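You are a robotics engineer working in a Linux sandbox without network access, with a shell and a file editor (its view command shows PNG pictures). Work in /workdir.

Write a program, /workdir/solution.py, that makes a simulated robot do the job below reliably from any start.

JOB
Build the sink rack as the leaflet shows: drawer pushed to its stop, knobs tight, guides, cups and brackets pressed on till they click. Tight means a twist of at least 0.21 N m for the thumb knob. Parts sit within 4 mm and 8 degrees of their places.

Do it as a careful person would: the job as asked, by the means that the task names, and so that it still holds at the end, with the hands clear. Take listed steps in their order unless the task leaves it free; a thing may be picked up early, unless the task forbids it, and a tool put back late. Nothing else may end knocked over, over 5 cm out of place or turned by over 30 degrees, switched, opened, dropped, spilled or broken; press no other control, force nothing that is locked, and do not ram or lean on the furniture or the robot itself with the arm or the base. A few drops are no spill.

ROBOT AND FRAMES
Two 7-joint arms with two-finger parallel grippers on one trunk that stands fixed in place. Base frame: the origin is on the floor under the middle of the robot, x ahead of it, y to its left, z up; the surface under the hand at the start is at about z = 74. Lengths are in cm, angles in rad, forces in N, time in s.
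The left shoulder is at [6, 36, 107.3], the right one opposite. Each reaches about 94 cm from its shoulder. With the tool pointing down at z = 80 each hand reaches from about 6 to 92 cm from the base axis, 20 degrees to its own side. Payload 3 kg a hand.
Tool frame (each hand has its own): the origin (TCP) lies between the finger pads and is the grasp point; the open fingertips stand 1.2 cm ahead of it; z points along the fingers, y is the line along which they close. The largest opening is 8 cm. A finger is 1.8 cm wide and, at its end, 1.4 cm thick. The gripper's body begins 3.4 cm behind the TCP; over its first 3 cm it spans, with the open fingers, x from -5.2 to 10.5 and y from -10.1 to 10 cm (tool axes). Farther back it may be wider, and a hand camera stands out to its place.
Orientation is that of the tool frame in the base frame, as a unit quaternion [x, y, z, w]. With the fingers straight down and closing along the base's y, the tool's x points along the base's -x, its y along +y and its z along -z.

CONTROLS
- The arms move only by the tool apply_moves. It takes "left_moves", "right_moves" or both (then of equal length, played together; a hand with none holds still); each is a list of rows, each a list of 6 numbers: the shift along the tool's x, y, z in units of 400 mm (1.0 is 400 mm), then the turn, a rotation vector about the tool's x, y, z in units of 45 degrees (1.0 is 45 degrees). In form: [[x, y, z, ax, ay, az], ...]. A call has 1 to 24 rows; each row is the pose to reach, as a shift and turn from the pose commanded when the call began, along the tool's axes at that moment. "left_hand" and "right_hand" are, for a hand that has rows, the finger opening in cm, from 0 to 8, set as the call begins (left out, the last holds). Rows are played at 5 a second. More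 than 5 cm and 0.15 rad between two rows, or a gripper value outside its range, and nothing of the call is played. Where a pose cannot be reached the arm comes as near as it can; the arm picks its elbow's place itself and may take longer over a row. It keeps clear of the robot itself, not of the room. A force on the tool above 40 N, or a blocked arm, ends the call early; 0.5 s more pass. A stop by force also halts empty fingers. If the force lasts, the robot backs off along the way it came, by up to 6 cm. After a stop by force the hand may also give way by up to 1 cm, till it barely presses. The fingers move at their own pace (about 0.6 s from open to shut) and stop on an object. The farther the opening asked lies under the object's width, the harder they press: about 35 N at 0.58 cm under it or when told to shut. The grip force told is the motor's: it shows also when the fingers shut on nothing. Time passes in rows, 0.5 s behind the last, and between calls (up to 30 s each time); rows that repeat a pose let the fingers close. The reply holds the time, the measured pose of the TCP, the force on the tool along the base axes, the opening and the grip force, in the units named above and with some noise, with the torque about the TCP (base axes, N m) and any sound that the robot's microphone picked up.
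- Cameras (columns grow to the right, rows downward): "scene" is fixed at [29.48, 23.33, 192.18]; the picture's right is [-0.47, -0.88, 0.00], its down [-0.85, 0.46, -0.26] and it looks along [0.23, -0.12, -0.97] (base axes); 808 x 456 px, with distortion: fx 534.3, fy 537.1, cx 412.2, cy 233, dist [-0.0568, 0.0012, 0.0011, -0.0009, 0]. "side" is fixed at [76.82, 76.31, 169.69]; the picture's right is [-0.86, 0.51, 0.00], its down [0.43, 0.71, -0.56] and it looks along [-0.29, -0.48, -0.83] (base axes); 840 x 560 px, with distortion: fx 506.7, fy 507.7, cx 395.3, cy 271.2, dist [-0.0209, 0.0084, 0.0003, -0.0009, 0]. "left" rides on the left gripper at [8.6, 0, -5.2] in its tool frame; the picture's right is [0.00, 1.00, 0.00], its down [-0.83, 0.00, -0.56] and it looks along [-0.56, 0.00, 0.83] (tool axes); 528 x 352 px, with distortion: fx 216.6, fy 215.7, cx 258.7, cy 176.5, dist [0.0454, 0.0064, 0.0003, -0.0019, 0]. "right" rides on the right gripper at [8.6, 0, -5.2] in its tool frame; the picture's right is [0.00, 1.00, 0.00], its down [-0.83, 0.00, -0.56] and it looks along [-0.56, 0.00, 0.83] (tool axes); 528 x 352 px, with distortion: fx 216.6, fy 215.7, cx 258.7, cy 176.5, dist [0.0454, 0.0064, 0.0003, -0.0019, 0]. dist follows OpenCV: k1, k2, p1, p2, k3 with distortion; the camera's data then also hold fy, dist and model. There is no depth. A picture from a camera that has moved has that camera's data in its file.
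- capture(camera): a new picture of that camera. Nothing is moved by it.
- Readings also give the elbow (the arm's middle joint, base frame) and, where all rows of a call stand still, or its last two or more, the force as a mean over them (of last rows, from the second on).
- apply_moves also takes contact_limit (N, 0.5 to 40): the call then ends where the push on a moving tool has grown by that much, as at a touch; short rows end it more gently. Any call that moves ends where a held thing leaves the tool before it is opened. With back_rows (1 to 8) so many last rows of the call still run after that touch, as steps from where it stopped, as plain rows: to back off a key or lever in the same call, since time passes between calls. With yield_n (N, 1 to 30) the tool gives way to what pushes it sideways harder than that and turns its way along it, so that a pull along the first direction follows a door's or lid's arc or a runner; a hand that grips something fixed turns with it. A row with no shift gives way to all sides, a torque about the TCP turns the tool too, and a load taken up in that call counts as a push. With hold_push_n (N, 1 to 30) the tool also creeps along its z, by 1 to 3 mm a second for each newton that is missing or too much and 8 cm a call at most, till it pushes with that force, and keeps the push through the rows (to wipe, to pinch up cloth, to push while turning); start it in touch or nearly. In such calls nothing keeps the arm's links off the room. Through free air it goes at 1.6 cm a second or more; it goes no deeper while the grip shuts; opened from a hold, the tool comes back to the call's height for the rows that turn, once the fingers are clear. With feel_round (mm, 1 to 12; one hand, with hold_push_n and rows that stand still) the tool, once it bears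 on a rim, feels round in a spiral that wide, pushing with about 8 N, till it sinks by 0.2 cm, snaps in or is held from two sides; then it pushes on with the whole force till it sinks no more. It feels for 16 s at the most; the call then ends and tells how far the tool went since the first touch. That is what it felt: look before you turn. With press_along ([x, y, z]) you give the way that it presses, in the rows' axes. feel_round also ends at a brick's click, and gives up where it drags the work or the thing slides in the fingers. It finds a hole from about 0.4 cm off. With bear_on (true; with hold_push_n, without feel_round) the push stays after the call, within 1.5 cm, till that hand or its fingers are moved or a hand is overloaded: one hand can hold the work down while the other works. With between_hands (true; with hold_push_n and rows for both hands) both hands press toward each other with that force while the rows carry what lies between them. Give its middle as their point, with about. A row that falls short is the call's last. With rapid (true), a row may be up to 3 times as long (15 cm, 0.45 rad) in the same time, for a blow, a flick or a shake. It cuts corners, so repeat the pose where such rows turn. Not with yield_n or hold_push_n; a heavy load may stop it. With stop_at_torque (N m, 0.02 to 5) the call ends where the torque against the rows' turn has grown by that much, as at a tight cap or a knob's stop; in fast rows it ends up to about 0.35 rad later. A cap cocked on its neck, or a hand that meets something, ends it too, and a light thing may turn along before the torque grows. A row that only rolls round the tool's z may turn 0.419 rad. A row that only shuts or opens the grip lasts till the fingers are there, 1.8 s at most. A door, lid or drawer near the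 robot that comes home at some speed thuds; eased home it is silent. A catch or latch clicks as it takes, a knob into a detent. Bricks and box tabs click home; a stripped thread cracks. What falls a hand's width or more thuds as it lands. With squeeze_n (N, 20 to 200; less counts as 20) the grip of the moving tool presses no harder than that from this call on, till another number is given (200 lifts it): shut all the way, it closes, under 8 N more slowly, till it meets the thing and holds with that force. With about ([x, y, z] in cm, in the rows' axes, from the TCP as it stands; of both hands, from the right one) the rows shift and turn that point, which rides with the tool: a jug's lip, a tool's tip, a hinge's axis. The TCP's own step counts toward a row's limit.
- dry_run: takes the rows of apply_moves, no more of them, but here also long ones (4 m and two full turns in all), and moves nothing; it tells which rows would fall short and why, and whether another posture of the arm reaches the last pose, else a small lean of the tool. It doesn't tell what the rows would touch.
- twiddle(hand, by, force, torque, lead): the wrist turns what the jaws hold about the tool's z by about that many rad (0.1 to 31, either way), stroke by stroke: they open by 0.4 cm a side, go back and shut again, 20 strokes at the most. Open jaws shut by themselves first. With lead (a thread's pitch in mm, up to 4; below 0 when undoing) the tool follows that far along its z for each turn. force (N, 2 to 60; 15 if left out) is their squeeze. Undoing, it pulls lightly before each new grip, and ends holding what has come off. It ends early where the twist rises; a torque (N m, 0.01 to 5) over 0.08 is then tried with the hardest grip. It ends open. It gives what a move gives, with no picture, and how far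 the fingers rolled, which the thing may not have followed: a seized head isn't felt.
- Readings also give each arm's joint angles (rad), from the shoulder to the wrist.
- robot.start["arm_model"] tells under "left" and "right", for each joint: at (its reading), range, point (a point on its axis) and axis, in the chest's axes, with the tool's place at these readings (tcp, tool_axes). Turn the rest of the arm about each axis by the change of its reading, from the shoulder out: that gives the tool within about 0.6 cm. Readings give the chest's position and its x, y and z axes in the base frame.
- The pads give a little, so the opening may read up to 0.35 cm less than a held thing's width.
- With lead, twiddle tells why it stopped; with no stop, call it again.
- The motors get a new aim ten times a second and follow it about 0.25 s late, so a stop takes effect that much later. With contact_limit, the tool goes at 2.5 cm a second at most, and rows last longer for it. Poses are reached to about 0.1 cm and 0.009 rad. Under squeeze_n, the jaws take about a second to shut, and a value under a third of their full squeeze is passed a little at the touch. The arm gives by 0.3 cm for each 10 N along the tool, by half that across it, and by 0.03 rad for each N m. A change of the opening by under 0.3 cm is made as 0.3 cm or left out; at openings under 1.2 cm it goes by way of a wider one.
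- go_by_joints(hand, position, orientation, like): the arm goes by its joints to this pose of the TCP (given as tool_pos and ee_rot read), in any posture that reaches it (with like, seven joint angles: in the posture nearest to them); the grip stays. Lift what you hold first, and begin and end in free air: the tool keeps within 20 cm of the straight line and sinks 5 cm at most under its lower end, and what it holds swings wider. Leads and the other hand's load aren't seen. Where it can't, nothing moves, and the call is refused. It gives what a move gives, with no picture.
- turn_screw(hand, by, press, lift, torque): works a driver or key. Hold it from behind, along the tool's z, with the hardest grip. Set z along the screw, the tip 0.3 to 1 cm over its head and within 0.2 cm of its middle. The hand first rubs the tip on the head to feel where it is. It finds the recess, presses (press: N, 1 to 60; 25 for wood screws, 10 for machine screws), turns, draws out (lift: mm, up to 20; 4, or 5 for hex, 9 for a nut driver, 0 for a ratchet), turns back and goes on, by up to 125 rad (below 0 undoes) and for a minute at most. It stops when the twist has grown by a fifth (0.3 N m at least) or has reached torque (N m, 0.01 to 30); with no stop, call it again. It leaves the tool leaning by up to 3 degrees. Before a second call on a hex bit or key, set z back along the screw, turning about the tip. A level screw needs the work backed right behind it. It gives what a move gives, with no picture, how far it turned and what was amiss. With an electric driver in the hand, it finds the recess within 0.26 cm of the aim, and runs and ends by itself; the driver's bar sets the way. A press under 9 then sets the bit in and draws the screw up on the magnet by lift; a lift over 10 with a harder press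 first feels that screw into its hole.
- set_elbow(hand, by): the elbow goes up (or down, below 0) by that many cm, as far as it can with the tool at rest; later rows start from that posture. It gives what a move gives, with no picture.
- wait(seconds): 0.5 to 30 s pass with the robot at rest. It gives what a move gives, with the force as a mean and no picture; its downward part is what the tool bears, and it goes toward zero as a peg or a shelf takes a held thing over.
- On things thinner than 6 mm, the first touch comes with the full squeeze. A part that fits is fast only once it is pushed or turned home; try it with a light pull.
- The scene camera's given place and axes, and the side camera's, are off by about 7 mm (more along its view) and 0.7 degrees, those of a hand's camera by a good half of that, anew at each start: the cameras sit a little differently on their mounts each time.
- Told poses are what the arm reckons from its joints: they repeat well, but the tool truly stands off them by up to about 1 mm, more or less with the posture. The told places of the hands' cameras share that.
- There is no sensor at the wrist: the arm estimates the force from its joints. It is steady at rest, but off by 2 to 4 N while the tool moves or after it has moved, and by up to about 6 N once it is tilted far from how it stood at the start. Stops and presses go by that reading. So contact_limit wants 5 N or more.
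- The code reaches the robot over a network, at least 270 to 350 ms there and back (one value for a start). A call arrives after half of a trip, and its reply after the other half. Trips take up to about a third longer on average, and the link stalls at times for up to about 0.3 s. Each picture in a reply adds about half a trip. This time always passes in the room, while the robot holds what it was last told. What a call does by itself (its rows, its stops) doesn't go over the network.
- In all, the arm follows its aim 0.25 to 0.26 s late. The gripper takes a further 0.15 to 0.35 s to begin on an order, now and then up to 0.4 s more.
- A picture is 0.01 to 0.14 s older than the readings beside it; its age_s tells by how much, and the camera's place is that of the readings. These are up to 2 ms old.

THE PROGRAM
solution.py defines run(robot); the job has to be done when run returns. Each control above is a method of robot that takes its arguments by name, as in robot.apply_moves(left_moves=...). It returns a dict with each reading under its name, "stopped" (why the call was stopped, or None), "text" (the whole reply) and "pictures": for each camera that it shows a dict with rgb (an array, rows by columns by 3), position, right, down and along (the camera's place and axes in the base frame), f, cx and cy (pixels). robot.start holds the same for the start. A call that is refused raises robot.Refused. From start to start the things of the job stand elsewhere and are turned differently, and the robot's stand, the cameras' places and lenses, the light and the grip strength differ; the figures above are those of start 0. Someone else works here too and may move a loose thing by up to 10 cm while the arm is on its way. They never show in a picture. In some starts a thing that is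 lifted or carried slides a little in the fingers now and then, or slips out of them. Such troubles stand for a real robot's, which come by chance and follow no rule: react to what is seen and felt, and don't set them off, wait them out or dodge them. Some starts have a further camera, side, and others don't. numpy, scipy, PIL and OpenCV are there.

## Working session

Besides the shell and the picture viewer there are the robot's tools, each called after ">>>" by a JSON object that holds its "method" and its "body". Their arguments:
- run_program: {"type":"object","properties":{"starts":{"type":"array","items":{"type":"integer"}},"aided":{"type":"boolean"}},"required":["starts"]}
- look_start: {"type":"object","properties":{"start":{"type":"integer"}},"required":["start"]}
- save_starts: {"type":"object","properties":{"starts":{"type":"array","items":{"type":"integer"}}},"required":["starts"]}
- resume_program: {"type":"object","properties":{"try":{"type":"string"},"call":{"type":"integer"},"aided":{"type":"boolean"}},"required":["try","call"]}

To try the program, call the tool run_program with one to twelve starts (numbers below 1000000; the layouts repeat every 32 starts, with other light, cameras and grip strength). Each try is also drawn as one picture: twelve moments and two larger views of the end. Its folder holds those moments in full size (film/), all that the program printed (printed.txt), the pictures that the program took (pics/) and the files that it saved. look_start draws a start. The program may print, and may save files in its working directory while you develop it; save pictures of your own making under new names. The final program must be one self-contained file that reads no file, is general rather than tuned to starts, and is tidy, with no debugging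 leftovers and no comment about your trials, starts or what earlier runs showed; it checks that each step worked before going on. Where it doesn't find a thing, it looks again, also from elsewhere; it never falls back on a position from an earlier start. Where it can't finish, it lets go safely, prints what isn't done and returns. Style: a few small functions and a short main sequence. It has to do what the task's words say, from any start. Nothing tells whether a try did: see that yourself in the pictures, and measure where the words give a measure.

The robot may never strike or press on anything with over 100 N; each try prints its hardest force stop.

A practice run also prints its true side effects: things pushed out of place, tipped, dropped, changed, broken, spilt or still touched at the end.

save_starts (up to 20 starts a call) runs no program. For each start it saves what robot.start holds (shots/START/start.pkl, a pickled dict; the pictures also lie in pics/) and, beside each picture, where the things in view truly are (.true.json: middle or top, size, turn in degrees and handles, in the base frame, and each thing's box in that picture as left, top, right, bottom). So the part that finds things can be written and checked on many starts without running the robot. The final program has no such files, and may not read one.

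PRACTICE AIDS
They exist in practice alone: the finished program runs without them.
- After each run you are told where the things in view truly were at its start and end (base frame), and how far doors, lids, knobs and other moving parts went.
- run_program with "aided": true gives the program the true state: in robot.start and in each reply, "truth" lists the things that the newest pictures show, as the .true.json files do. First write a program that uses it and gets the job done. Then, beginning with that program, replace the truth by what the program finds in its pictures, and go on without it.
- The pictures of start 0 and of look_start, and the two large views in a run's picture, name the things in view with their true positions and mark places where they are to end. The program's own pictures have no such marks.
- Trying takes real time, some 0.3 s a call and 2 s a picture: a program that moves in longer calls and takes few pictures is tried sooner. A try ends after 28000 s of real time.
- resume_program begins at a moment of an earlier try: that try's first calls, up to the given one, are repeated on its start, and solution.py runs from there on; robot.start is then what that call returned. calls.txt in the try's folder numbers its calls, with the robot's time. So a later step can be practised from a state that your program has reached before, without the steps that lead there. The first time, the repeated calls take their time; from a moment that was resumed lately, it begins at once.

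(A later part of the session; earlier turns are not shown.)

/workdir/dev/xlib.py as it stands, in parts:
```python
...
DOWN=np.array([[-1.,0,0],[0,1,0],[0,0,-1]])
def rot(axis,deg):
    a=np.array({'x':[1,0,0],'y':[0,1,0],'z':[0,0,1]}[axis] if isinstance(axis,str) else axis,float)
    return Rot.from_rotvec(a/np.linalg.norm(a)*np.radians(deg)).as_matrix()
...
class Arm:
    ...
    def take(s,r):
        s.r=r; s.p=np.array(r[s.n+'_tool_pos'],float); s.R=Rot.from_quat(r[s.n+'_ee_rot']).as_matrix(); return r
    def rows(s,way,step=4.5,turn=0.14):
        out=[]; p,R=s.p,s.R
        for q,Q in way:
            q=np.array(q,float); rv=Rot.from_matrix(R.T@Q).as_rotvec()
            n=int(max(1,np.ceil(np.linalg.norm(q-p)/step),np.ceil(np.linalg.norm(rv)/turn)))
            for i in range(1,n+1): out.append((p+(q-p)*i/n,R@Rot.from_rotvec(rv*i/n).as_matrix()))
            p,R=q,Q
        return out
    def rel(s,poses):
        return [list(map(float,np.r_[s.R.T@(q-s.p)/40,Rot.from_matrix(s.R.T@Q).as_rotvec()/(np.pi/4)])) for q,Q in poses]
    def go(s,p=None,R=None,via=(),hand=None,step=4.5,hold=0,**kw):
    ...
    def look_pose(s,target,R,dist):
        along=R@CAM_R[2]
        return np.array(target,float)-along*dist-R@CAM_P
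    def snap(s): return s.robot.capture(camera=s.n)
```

View /workdir/v/a.png

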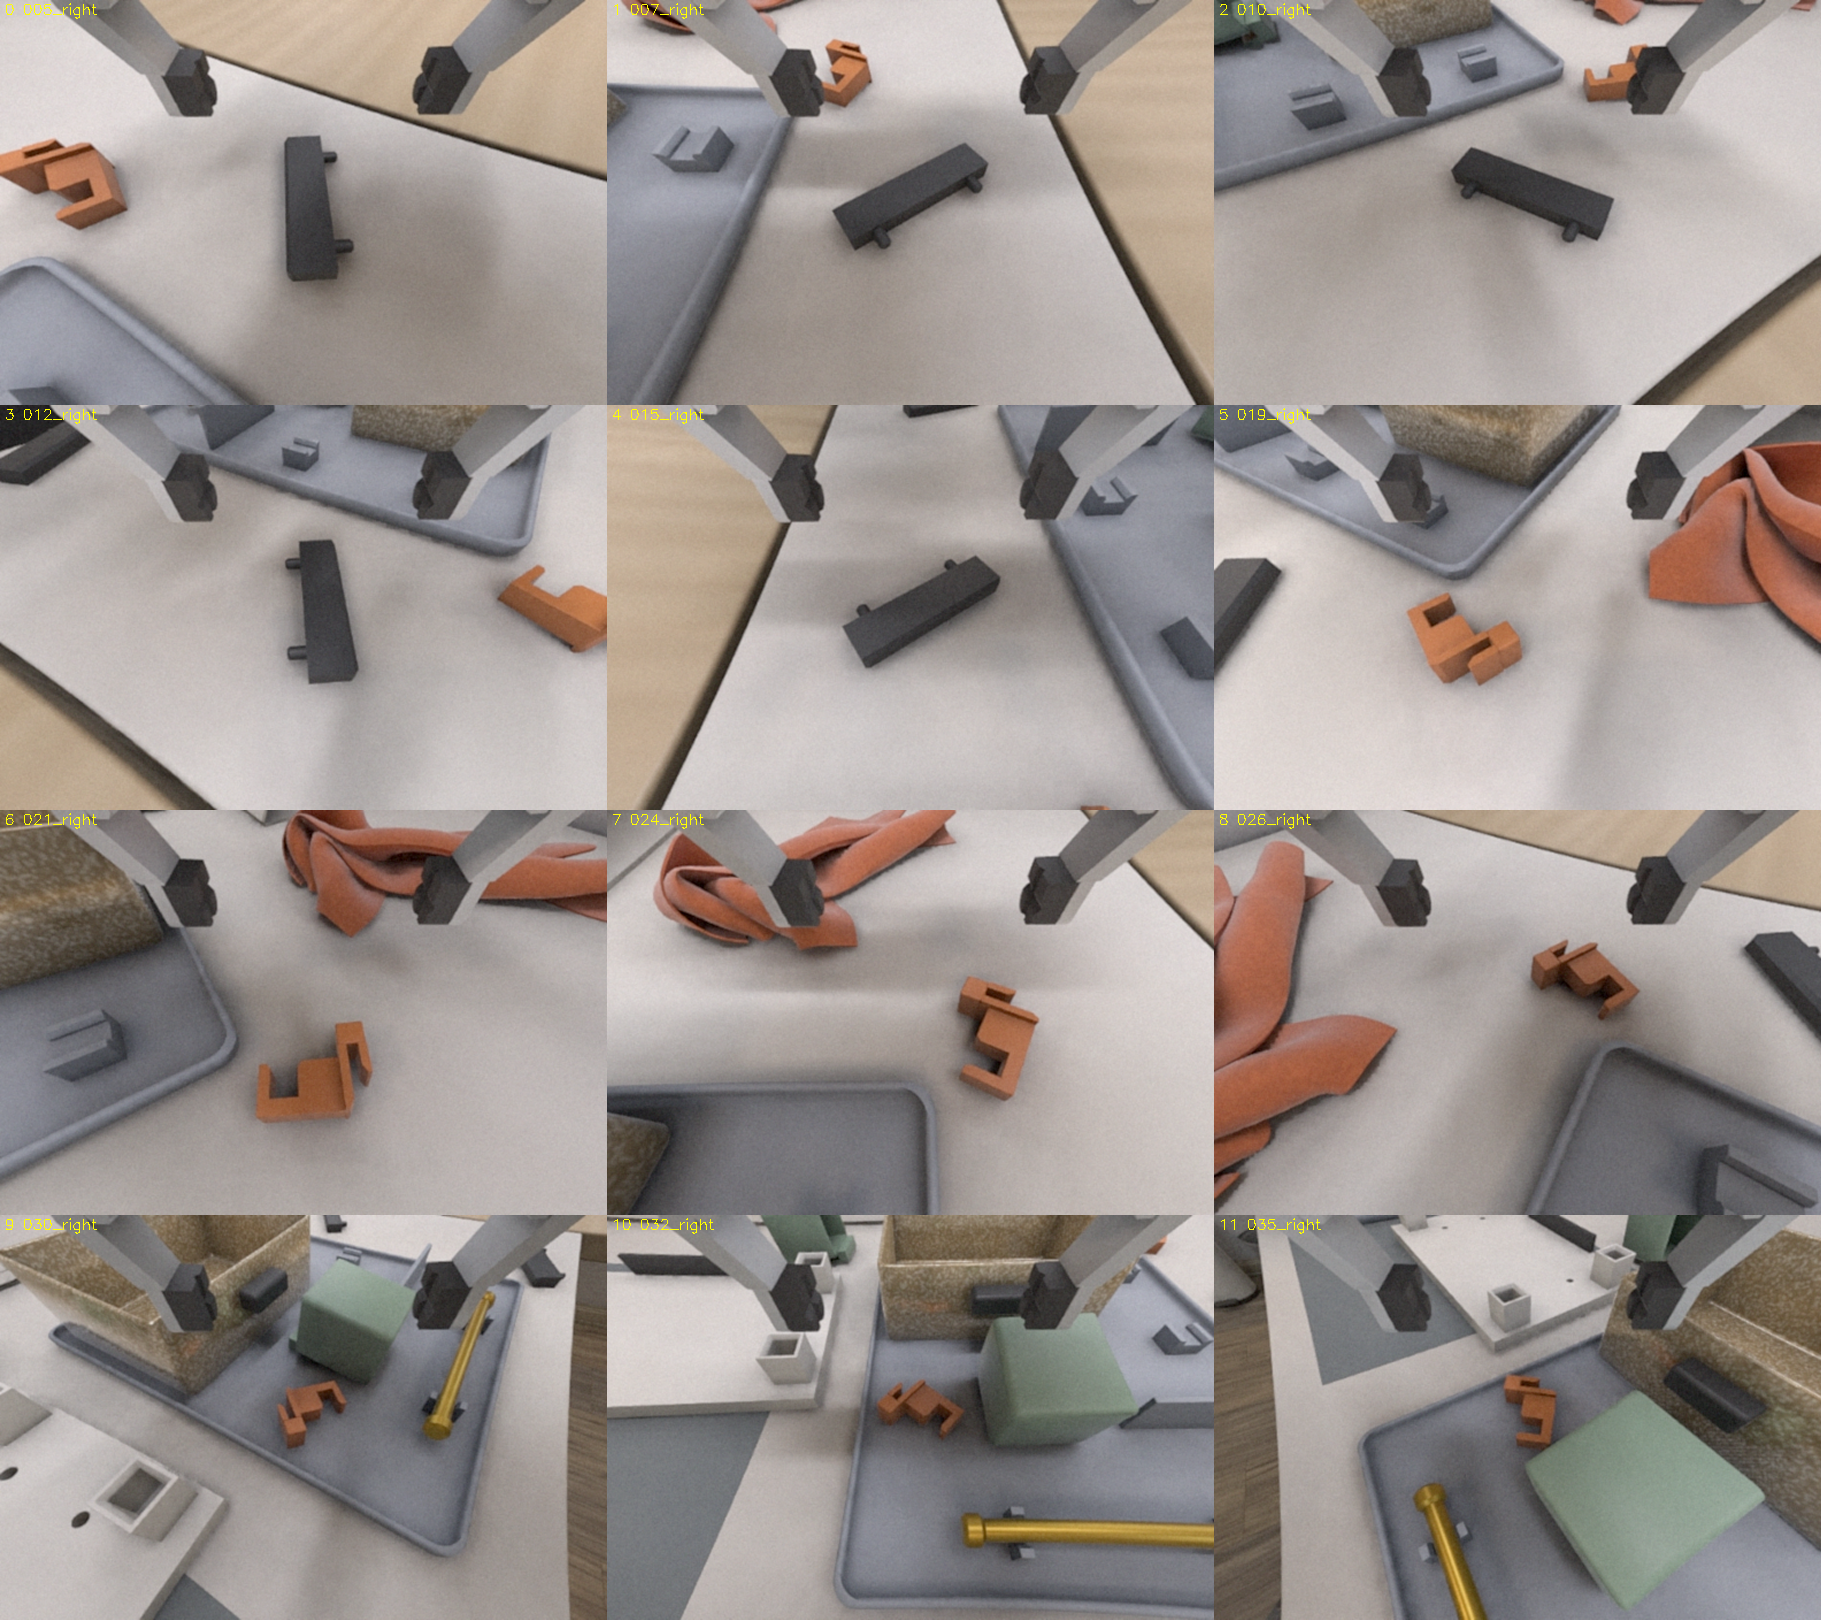

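View /workdir/v/b.png

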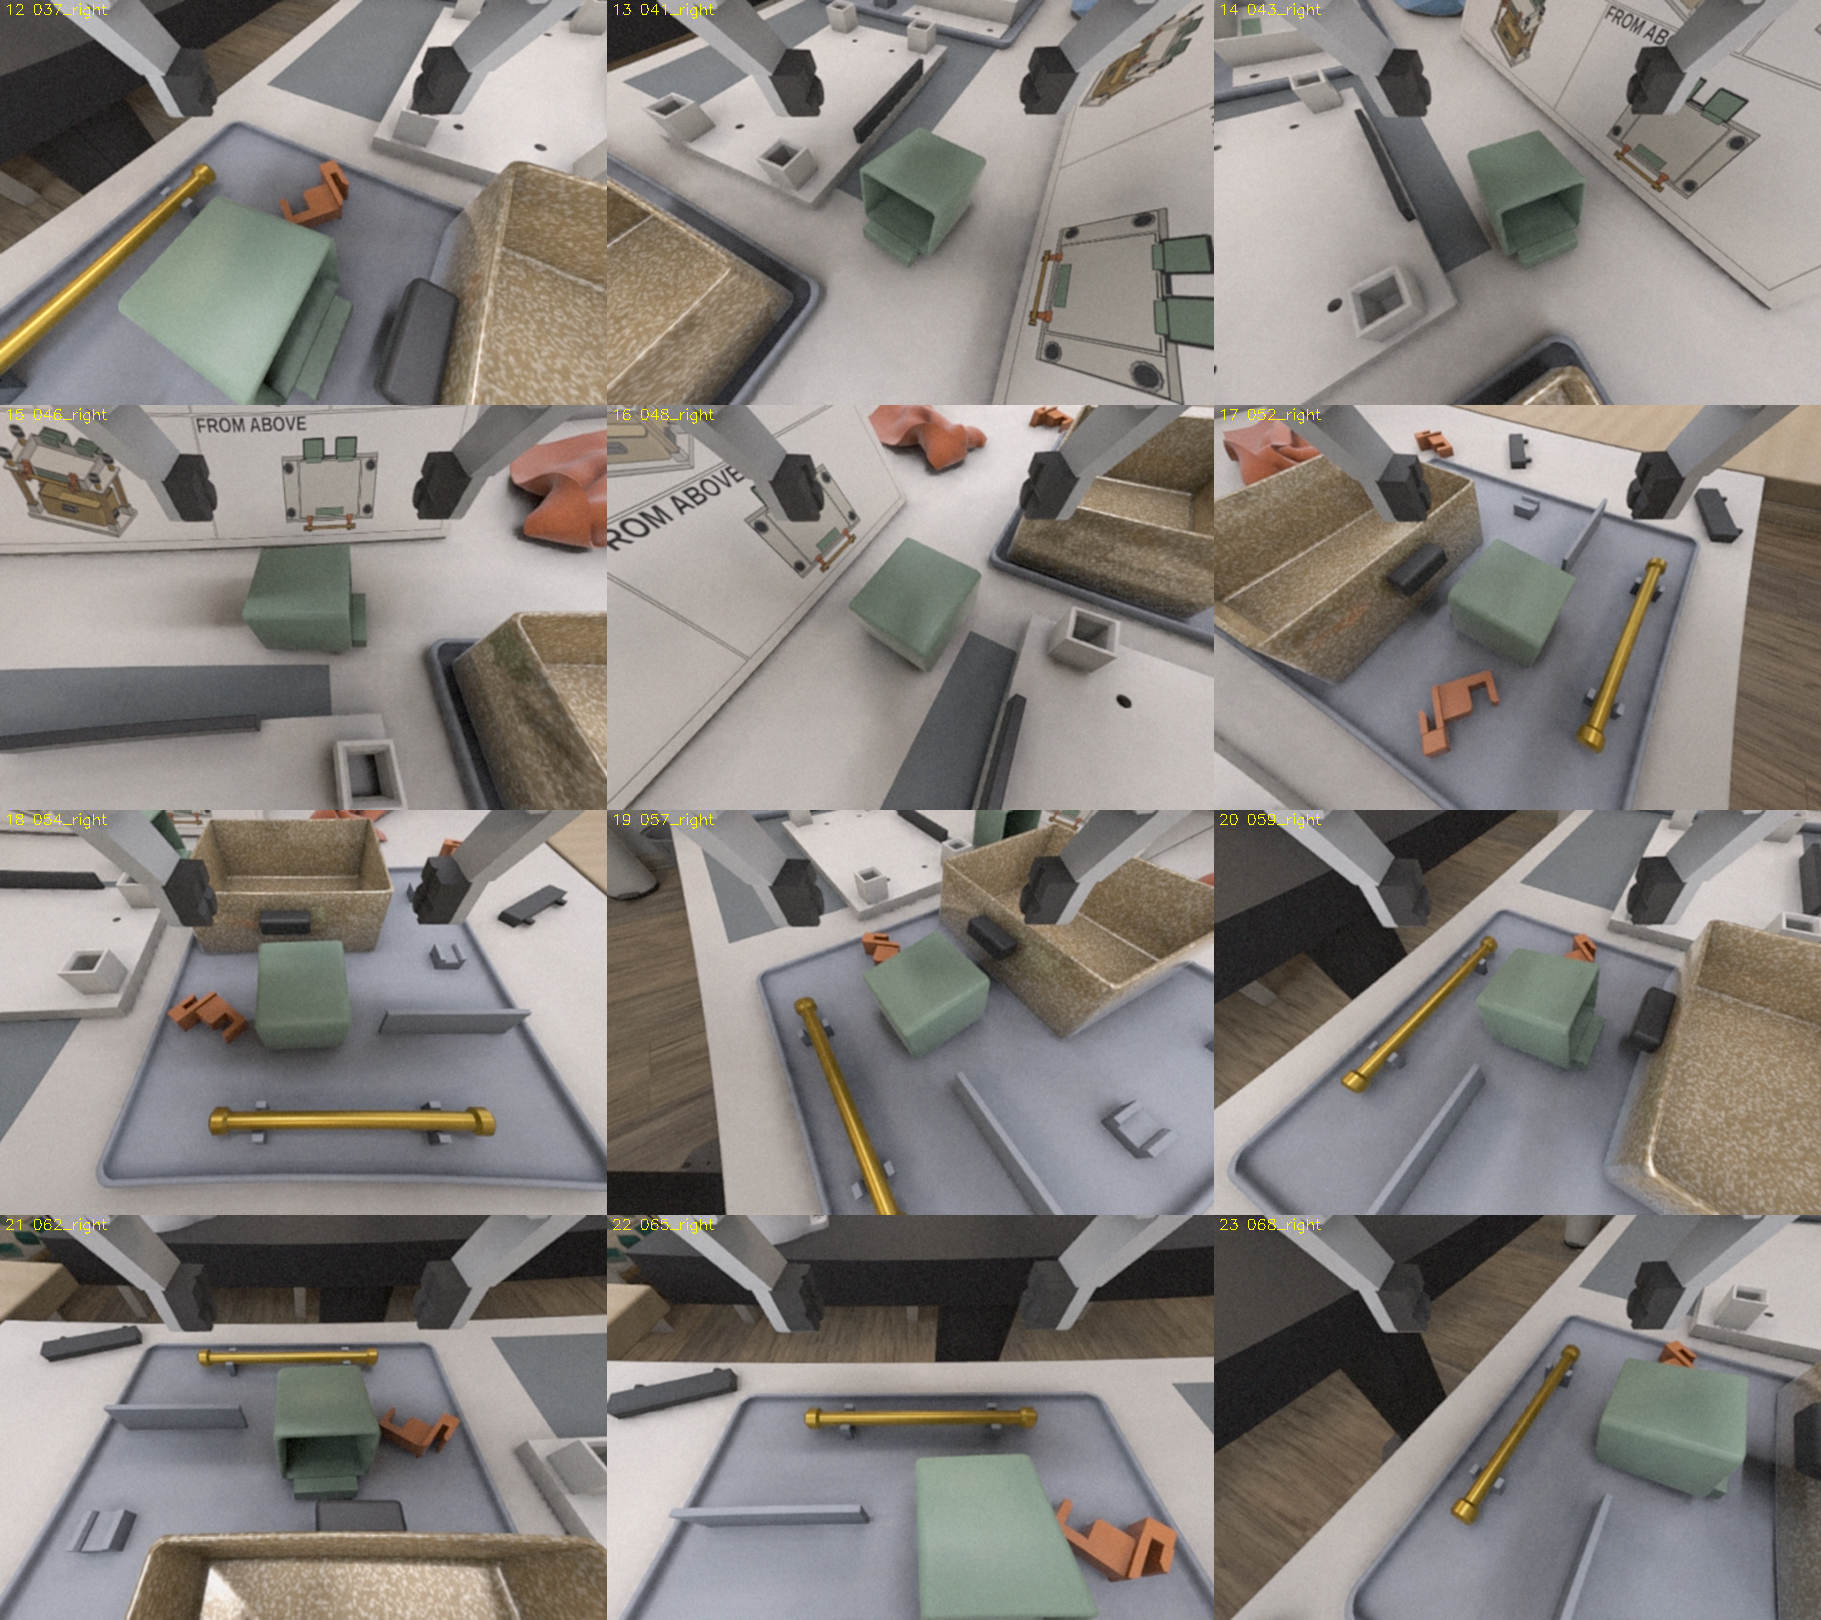

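View /workdir/v/c.png

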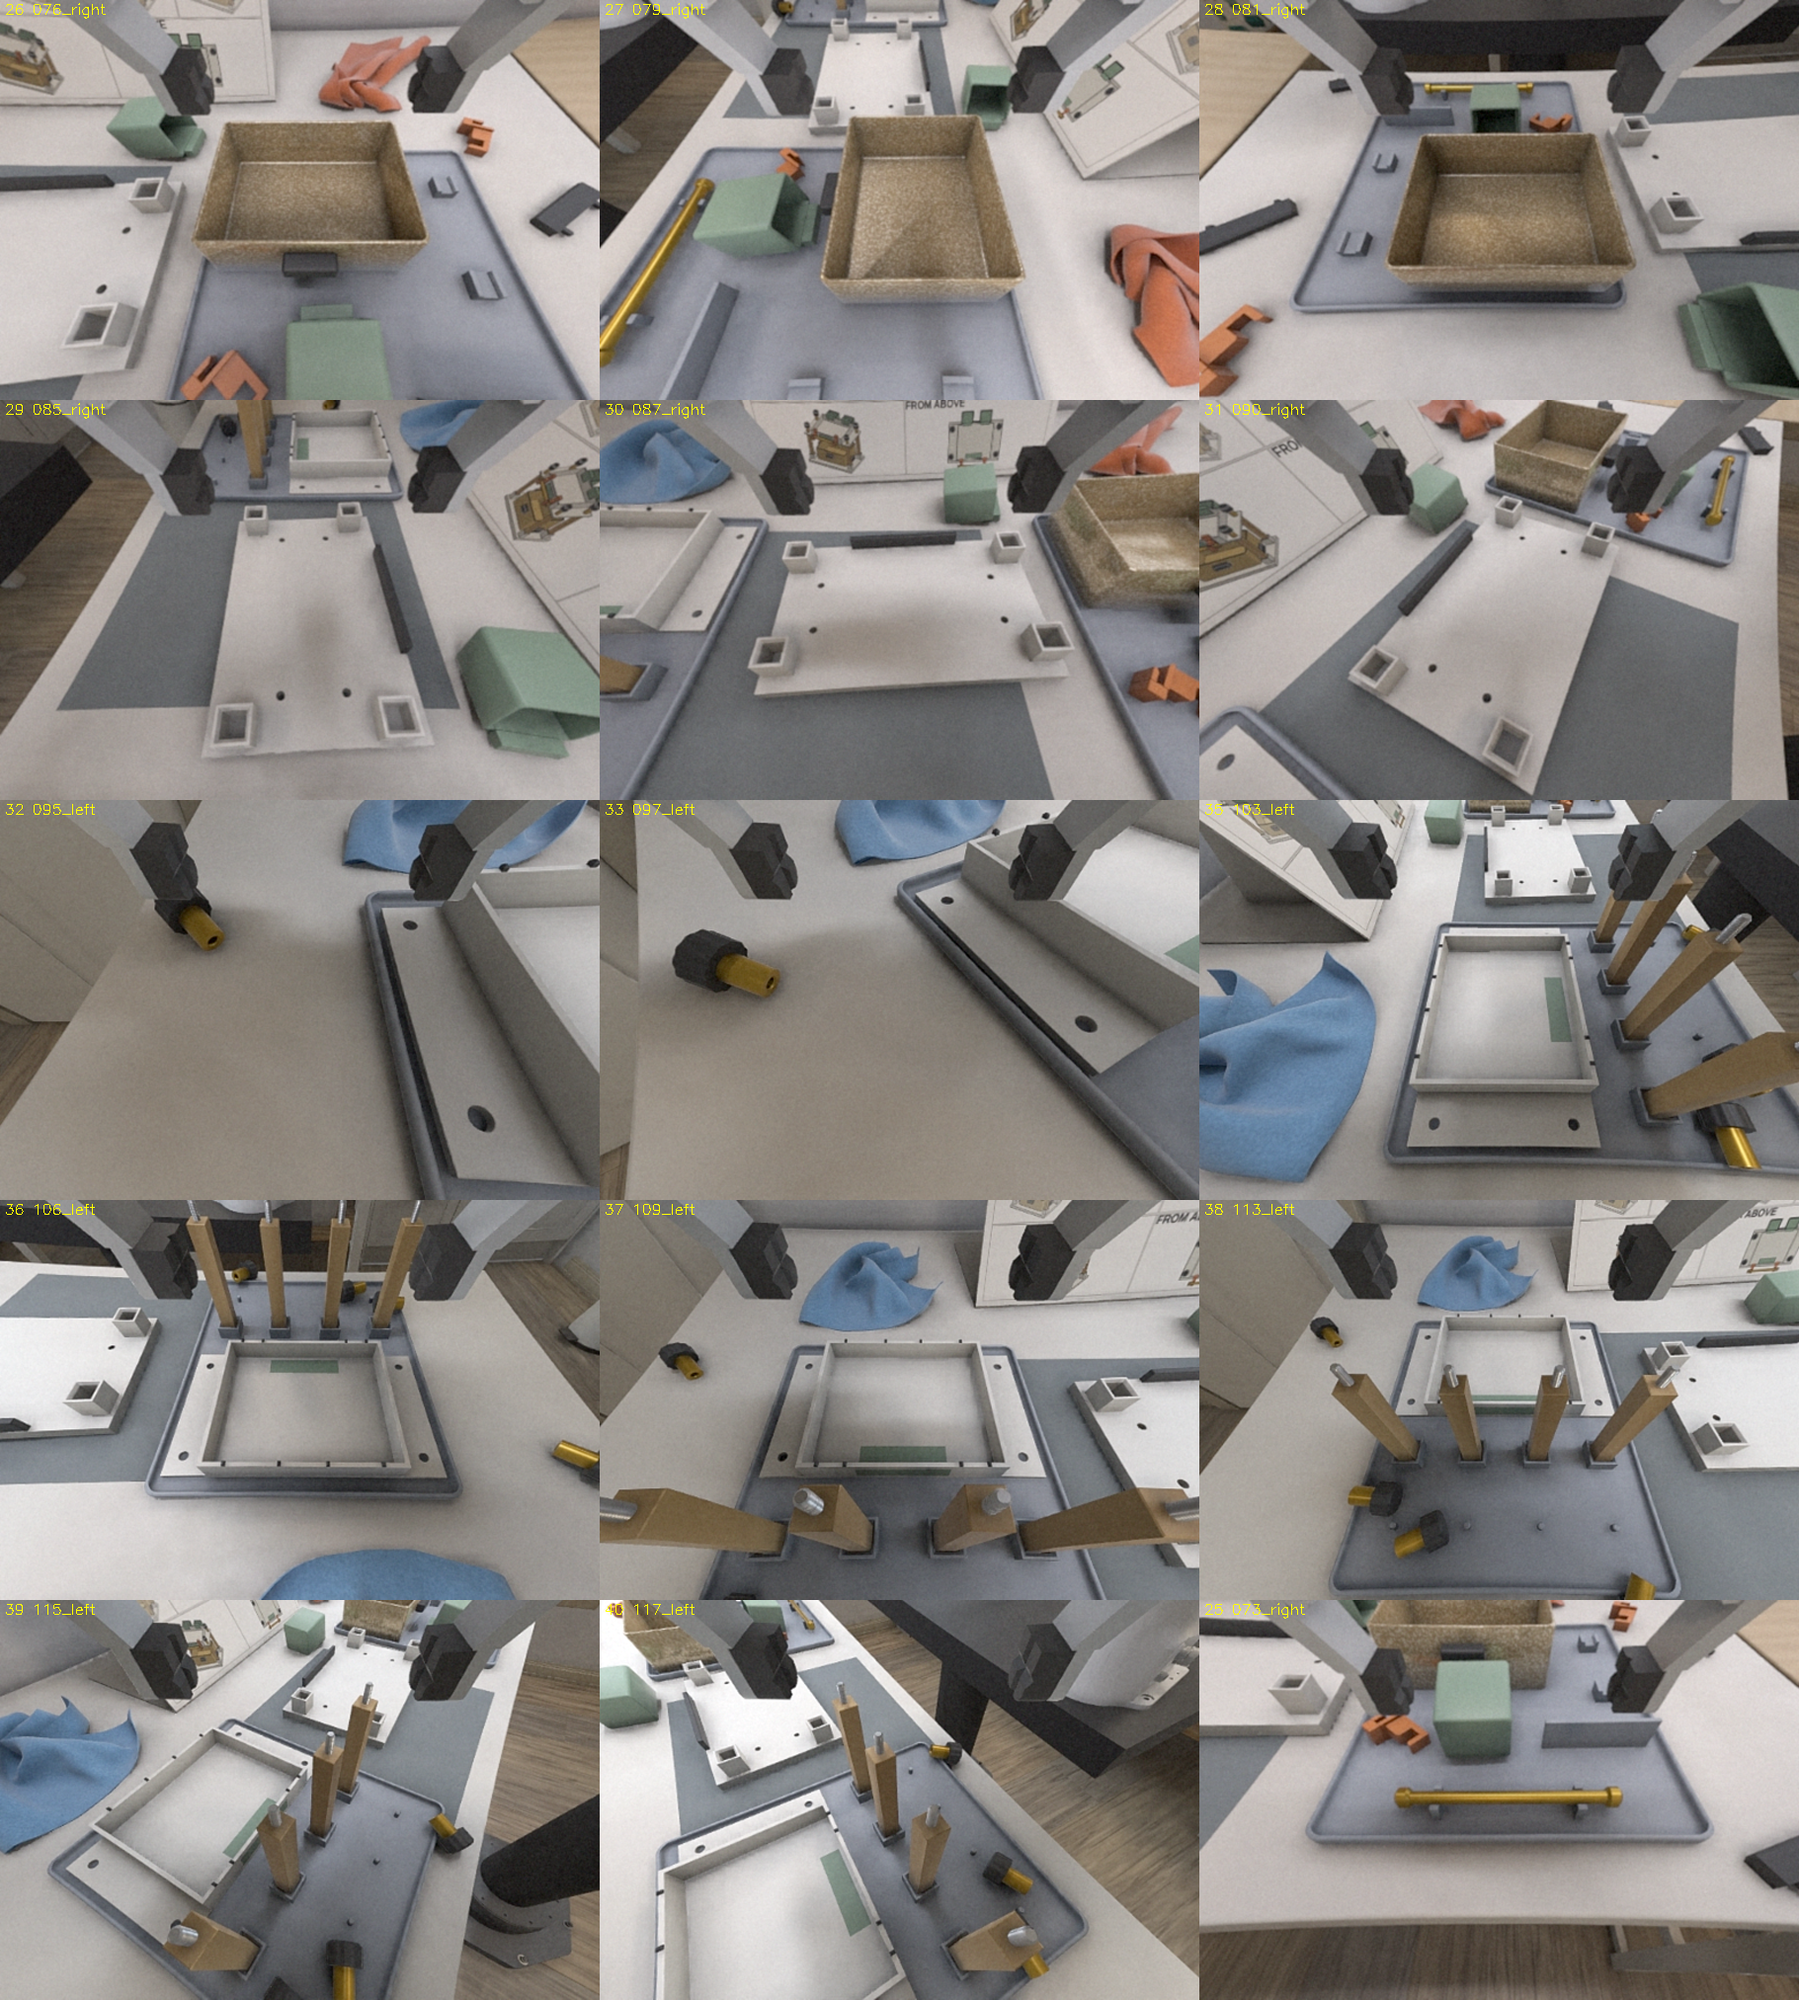

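```bash
cd /workdir/dev; cat > e1.py <<'E'
def touch(A,R,xy,z0,hand):
    A.go([xy[0],xy[1],96],A.R); A.go([xy[0],xy[1],96],R,hand=hand); A.go([xy[0],xy[1],z0],R,hold=1)
    r=A.go([xy[0],xy[1],73.5],R,step=1.0,contact_limit=6)
    return A.p.round(2), r[A.n+'_wrist_force']
def run(robot):
    t=time.time()
    L=Arm(robot,'left'); Rr=Arm(robot,'right')
    Rr.go([55,-35,108])
    print('vert',touch(L,DOWN,(42,18),78,0))
    for th in (15,25,35,45):
        R=rot('y',-th)@DOWN
        print('camdown',th,touch(L,R,(47,18),74+max(3,10.5*np.sin(np.radians(th))-3.4*np.cos(np.radians(th))+2),0))
    for th in (15,30,-15,-30):
        R=rot('x',th)@DOWN
        print('roll',th,touch(L,R,(43,18),74+max(3,10.1*np.sin(np.radians(abs(th)))-3.4*np.cos(np.radians(th))+2),0))
    L.go([46,18,100],DOWN)
    Y=rot('z',-90)@DOWN
    L.go(R=Y); Y=rot('z',-180)@DOWN; L.go(R=Y)
    for th in (30,40,50,60,70):
        R=rot('y',-th)@Y
        print('camup',th,touch(L,R,(47,18),80,0),L.r['left_joint angles'])
    L.go([50,18,102],Y); L.go(R=rot('z',-90)@DOWN); L.go([50,14,108],DOWN,hand=3)
    print(time.time()-t)
    # look at the left hand with the right camera
    for R,tg in ((rot('z',90)@rot('y',-56)@DOWN,[49,14,114]),):
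        Rr.go([50,-30,108],rot('z',90)@DOWN)
        Rr.go(Rr.look_pose(tg,R,28),R,hold=2); Rr.snap()
    L.go(R=rot('z',-90)@DOWN,hold=2); Rr.snap()
    L.go(R=rot('z',-180)@DOWN,hold=2); Rr.snap()
    L.go(R=rot('z',-90)@DOWN,hold=2)
    L.go(R=rot('z',0)@DOWN,hold=2)
    L.go(R=rot('z',90)@DOWN,hold=2,hand=8); Rr.snap()
    print(time.time()-t)
E
cat xlib.py e1.py > ../solution.py
```

```text
(no output)
```

>>> {"method": "run_program", "body": {"starts": [0]}}

```text
start 0: the program ran to its end; ended at 157 s after 74 calls; force stops 2, the hardest at 40 N; side effects: none; picture: runs/007_start0/film.png
truly, at the start (base frame, cm): rack base middle [57.7, 16.5, 75.9], turned -87.0 degrees; rack drawer middle [62.7, -9.0, 77.4], turned -90.0 degrees; rack post middle [50.3, 57.6, 81.4], turned -90.0 degrees; rack post middle [50.3, 51.2, 81.4], turned -90.0 degrees; rack post middle [50.3, 44.8, 81.4], turned -90.0 degrees; rack post middle [50.3, 38.4, 81.4], turned -90.0 degrees; rack shelf middle [62.3, 48.0, 76.0], turned -90.0 degrees; rag rod middle [42.2, -13.0, 75.7], turned -90.0 degrees; drawer guide middle [63.2, -34.2, 74.5], turned 34.0 degrees; drawer guide middle [38.5, -31.9, 74.5], turned 21.0 degrees; thumb knob middle [62.3, 65.5, 75.4], turned 144.0 degrees; thumb knob middle [46.0, 59.4, 75.9], turned -95.0 degrees; thumb knob middle [42.9, 54.7, 75.8], turned -156.0 degrees; thumb knob middle [38.7, 38.6, 75.8], turned 159.0 degrees; brush cup middle [73.3, 8.1, 76.4], turned -6.0 degrees; rail bracket middle [49.1, -3.5, 75.2], turned -130.0 degrees
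truly, at the end (base frame, cm): rack base middle [57.7, 16.5, 75.9], turned -87.0 degrees; rack drawer middle [62.7, -9.0, 77.4], turned -90.0 degrees; rack post middle [50.3, 57.6, 81.4], turned -90.0 degrees; rack post middle [50.3, 51.2, 81.4], turned -90.0 degrees; rack post middle [50.3, 44.8, 81.4], turned -90.0 degrees; rack post middle [50.3, 38.4, 81.4], turned -90.0 degrees; rack shelf middle [62.3, 48.0, 76.0], turned -90.0 degrees; rag rod middle [42.2, -13.0, 75.7], turned -90.0 degrees; drawer guide middle [63.2, -34.2, 74.5], turned 34.0 degrees; drawer guide middle [38.5, -31.9, 74.5], turned 21.0 degrees; thumb knob middle [62.3, 65.5, 75.4], turned 144.0 degrees; thumb knob middle [46.0, 59.4, 75.9], turned -95.0 degrees; thumb knob middle [42.9, 54.7, 75.8], turned -156.0 degrees; thumb knob middle [38.7, 38.6, 75.8], turned 159.0 degrees; brush cup middle [73.3, 8.1, 76.4], turned -6.0 degrees; rail bracket middle [49.1, -3.5, 75.2], turned -130.0 degrees
the force on the tool changed by as much as was asked; the commanded pose now lies on the row's line, as far along as the tool got
camdown 45 (array([47.01, 17.95, 77.24]), [1.2, 0.2, 2.2])
STOP stopped in row 3 (left hand): the force on the tool changed by as much as was asked; the commanded pose now lies on the row's line, as far along as the tool got
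roll 15 (array([43.01, 17.96, 75.56]), [2.6, -1.0, 1.9])
STOP stopped in row 4 (left hand): the force on the tool changed by as much as was asked; the commanded pose now lies on the row's line, as far along as the tool got
roll 30 (array([42.98, 17.93, 75.79]), [3.1, 1.5, 1.0])
STOP stopped in row 3 (left hand): the force on the tool changed by as much as was asked; the commanded pose now lies on the row's line, as far along as the tool got
roll -15 (array([43.04, 17.98, 75.55]), [2.8, -0.2, 1.5])
STOP stopped in row 4 (left hand): the force on the tool changed by as much as was asked; the commanded pose now lies on the row's line, as far along as the tool got
roll -30 (array([43.06, 18.02, 75.77]), [2.4, 0.4, 0.6])
STOP stopped in row 6 (left hand): the force on the tool changed by as much as was asked; the commanded pose now lies on the row's line, as far along as the tool got
camup 30 (array([46.96, 17.95, 75.51]), [1.4, -0.4, 2.0]) [-1.121, 1.407, 1.161, 2.594, -2.398, 1.223, -1.464]
STOP stopped in row 6 (left hand): the force on the tool changed by as much as was asked; the commanded pose now lies on the row's line, as far along as the tool got
camup 40 (array([47.08, 17.99, 75.51]), [1.1, 1.8, 1.8]) [-1.082, 1.342, 1.107, 2.632, -2.621, 1.244, -1.295]
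STOP stopped in row 6 (left hand): the force on the tool changed by as much as was asked; the commanded pose now lies on the row's line, as far along as the tool got
camup 50 (array([47.03, 18.  , 75.47]), [2.5, -1.0, 1.8]) [-0.974, 1.22, 1.044, 2.658, -2.791, 1.302, -1.075]
STOP stopped in row 5 (left hand): the force on the tool changed by as much as was asked; the commanded pose now lies on the row's line, as far along as the tool got
camup 60 (array([47.05, 18.04, 76.23]), [2.5, -0.2, 1.7]) [-0.665, 0.89, 0.927, 2.676, -2.791, 1.349, -0.674]
STOP stopped in row 4 (left hand): the force on the tool changed by as much as was asked; the commanded pose now lies on the row's line, as far along as the tool got
camup 70 (array([46.94, 18.09, 77.34]), [2.5, -0.8, 1.9]) [-0.36, 0.73, 0.757, 2.702, -2.761, 1.497, -0.421]
121.54728102684021
150.69200158119202
```

```bash
cd /workdir; python3 dev/mont.py 7 -c 2 -s 1.5 -f -g 1.3
```

```text
4
```

```bash
cd /workdir; cut -c1-260 runs/007_start0/printed.txt | head -14
```

```text
STOP stopped in row 4 (left hand): the force on the tool passed its limit at 40 N (the readings are from after the stop); the commanded pose is now the measured one
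vert (array([42.01, 18.04, 75.23]), [2.4, -1.6, -0.1])
STOP stopped in row 3 (left hand): the force on the tool passed its limit at 40 N (the readings are from after the stop); the commanded pose is now the measured one
camdown 15 (array([46.91, 17.95, 75.41]), [1.1, 2.0, 3.2])
STOP stopped in row 3 (left hand): the force on the tool changed by as much as was asked; the commanded pose now lies on the row's line, as far along as the tool got
camdown 25 (array([46.94, 18.04, 75.48]), [2.0, 1.0, 4.0])
STOP stopped in row 5 (left hand): the force on the tool changed by as much as was asked; the commanded pose now lies on the row's line, as far along as the tool got
camdown 35 (array([47.  , 17.99, 75.54]), [0.6, 0.1, 2.5])
STOP stopped in row 5 (left hand): the force on the tool changed by as much as was asked; the commanded pose now lies on the row's line, as far along as the tool got
camdown 45 (array([47.01, 17.95, 77.24]), [1.2, 0.2, 2.2])
STOP stopped in row 3 (left hand): the force on the tool changed by as much as was asked; the commanded pose now lies on the row's line, as far along as the tool got
roll 15 (array([43.01, 17.96, 75.56]), [2.6, -1.0, 1.9])
STOP stopped in row 4 (left hand): the force on the tool changed by as much as was asked; the commanded pose now lies on the row's line, as far along as the tool got
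roll 30 (array([42.98, 17.93, 75.79]), [3.1, 1.5, 1.0])
```

View /workdir/v/a.png

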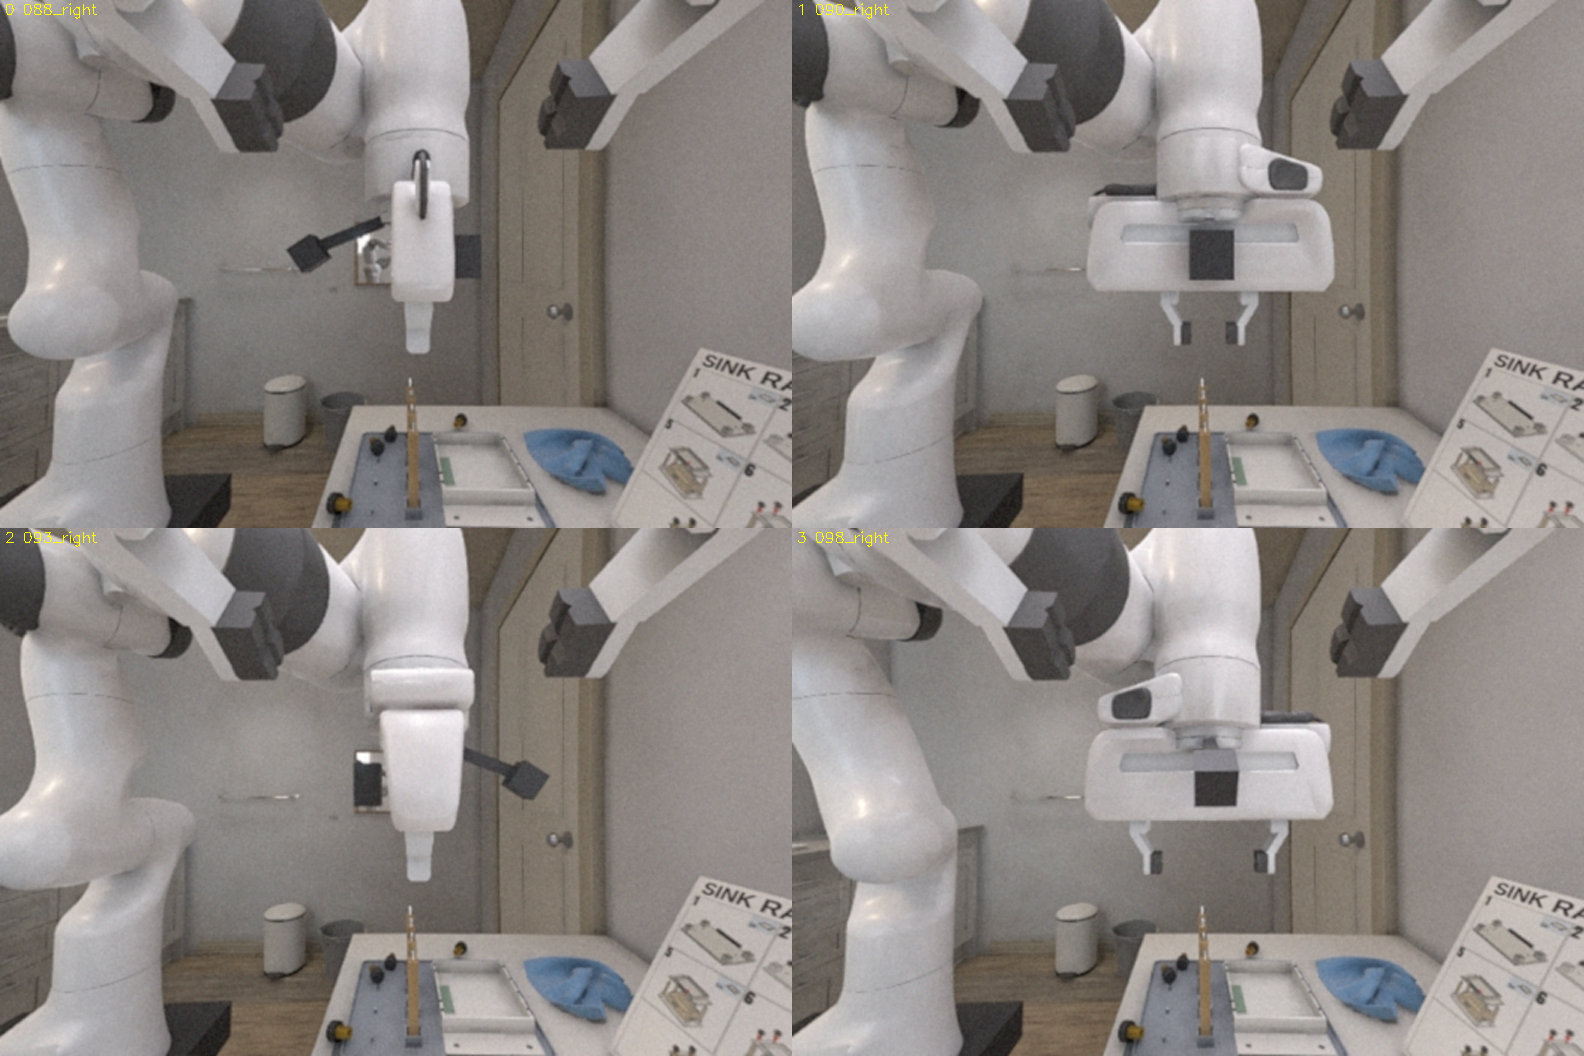

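```bash
cd /workdir/dev; cat >> xlib.py <<'E'
def both(L,Rr,pl,Rl,pr,Rq,hold=0,**kw):
    a=L.rows([(pl,Rl)]); b=Rr.rows([(pr,Rq)]); n=max(len(a),len(b))+hold
    a+=[a[-1]]*(n-len(a)); b+=[b[-1]]*(n-len(b))
    while a:
        r=L.robot.apply_moves(left_moves=L.rel(a[:20]),right_moves=Rr.rel(b[:20]),**kw); a=a[20:]; b=b[20:]
        L.take(r); Rr.take(r)
        if r['stopped']: print('STOP',r['stopped']); break
    return r
E
cat > e1.py <<'E'
def run(robot):
    t=time.time()
    L=Arm(robot,'left'); Rr=Arm(robot,'right')
    for (x,yl,yr) in ((63,22,-38),(63,52,-8),(37,52,-8),(37,22,-38)):
        r=both(L,Rr,[x,yl,106],DOWN,[x,yr,106],DOWN,hold=1); L.snap(); Rr.snap()
    print(time.strftime('%X',time.localtime(t)),time.strftime('%X'),r['clock'])
E
cat xlib.py e1.py > ../solution.py
```

```text
(no output)
```

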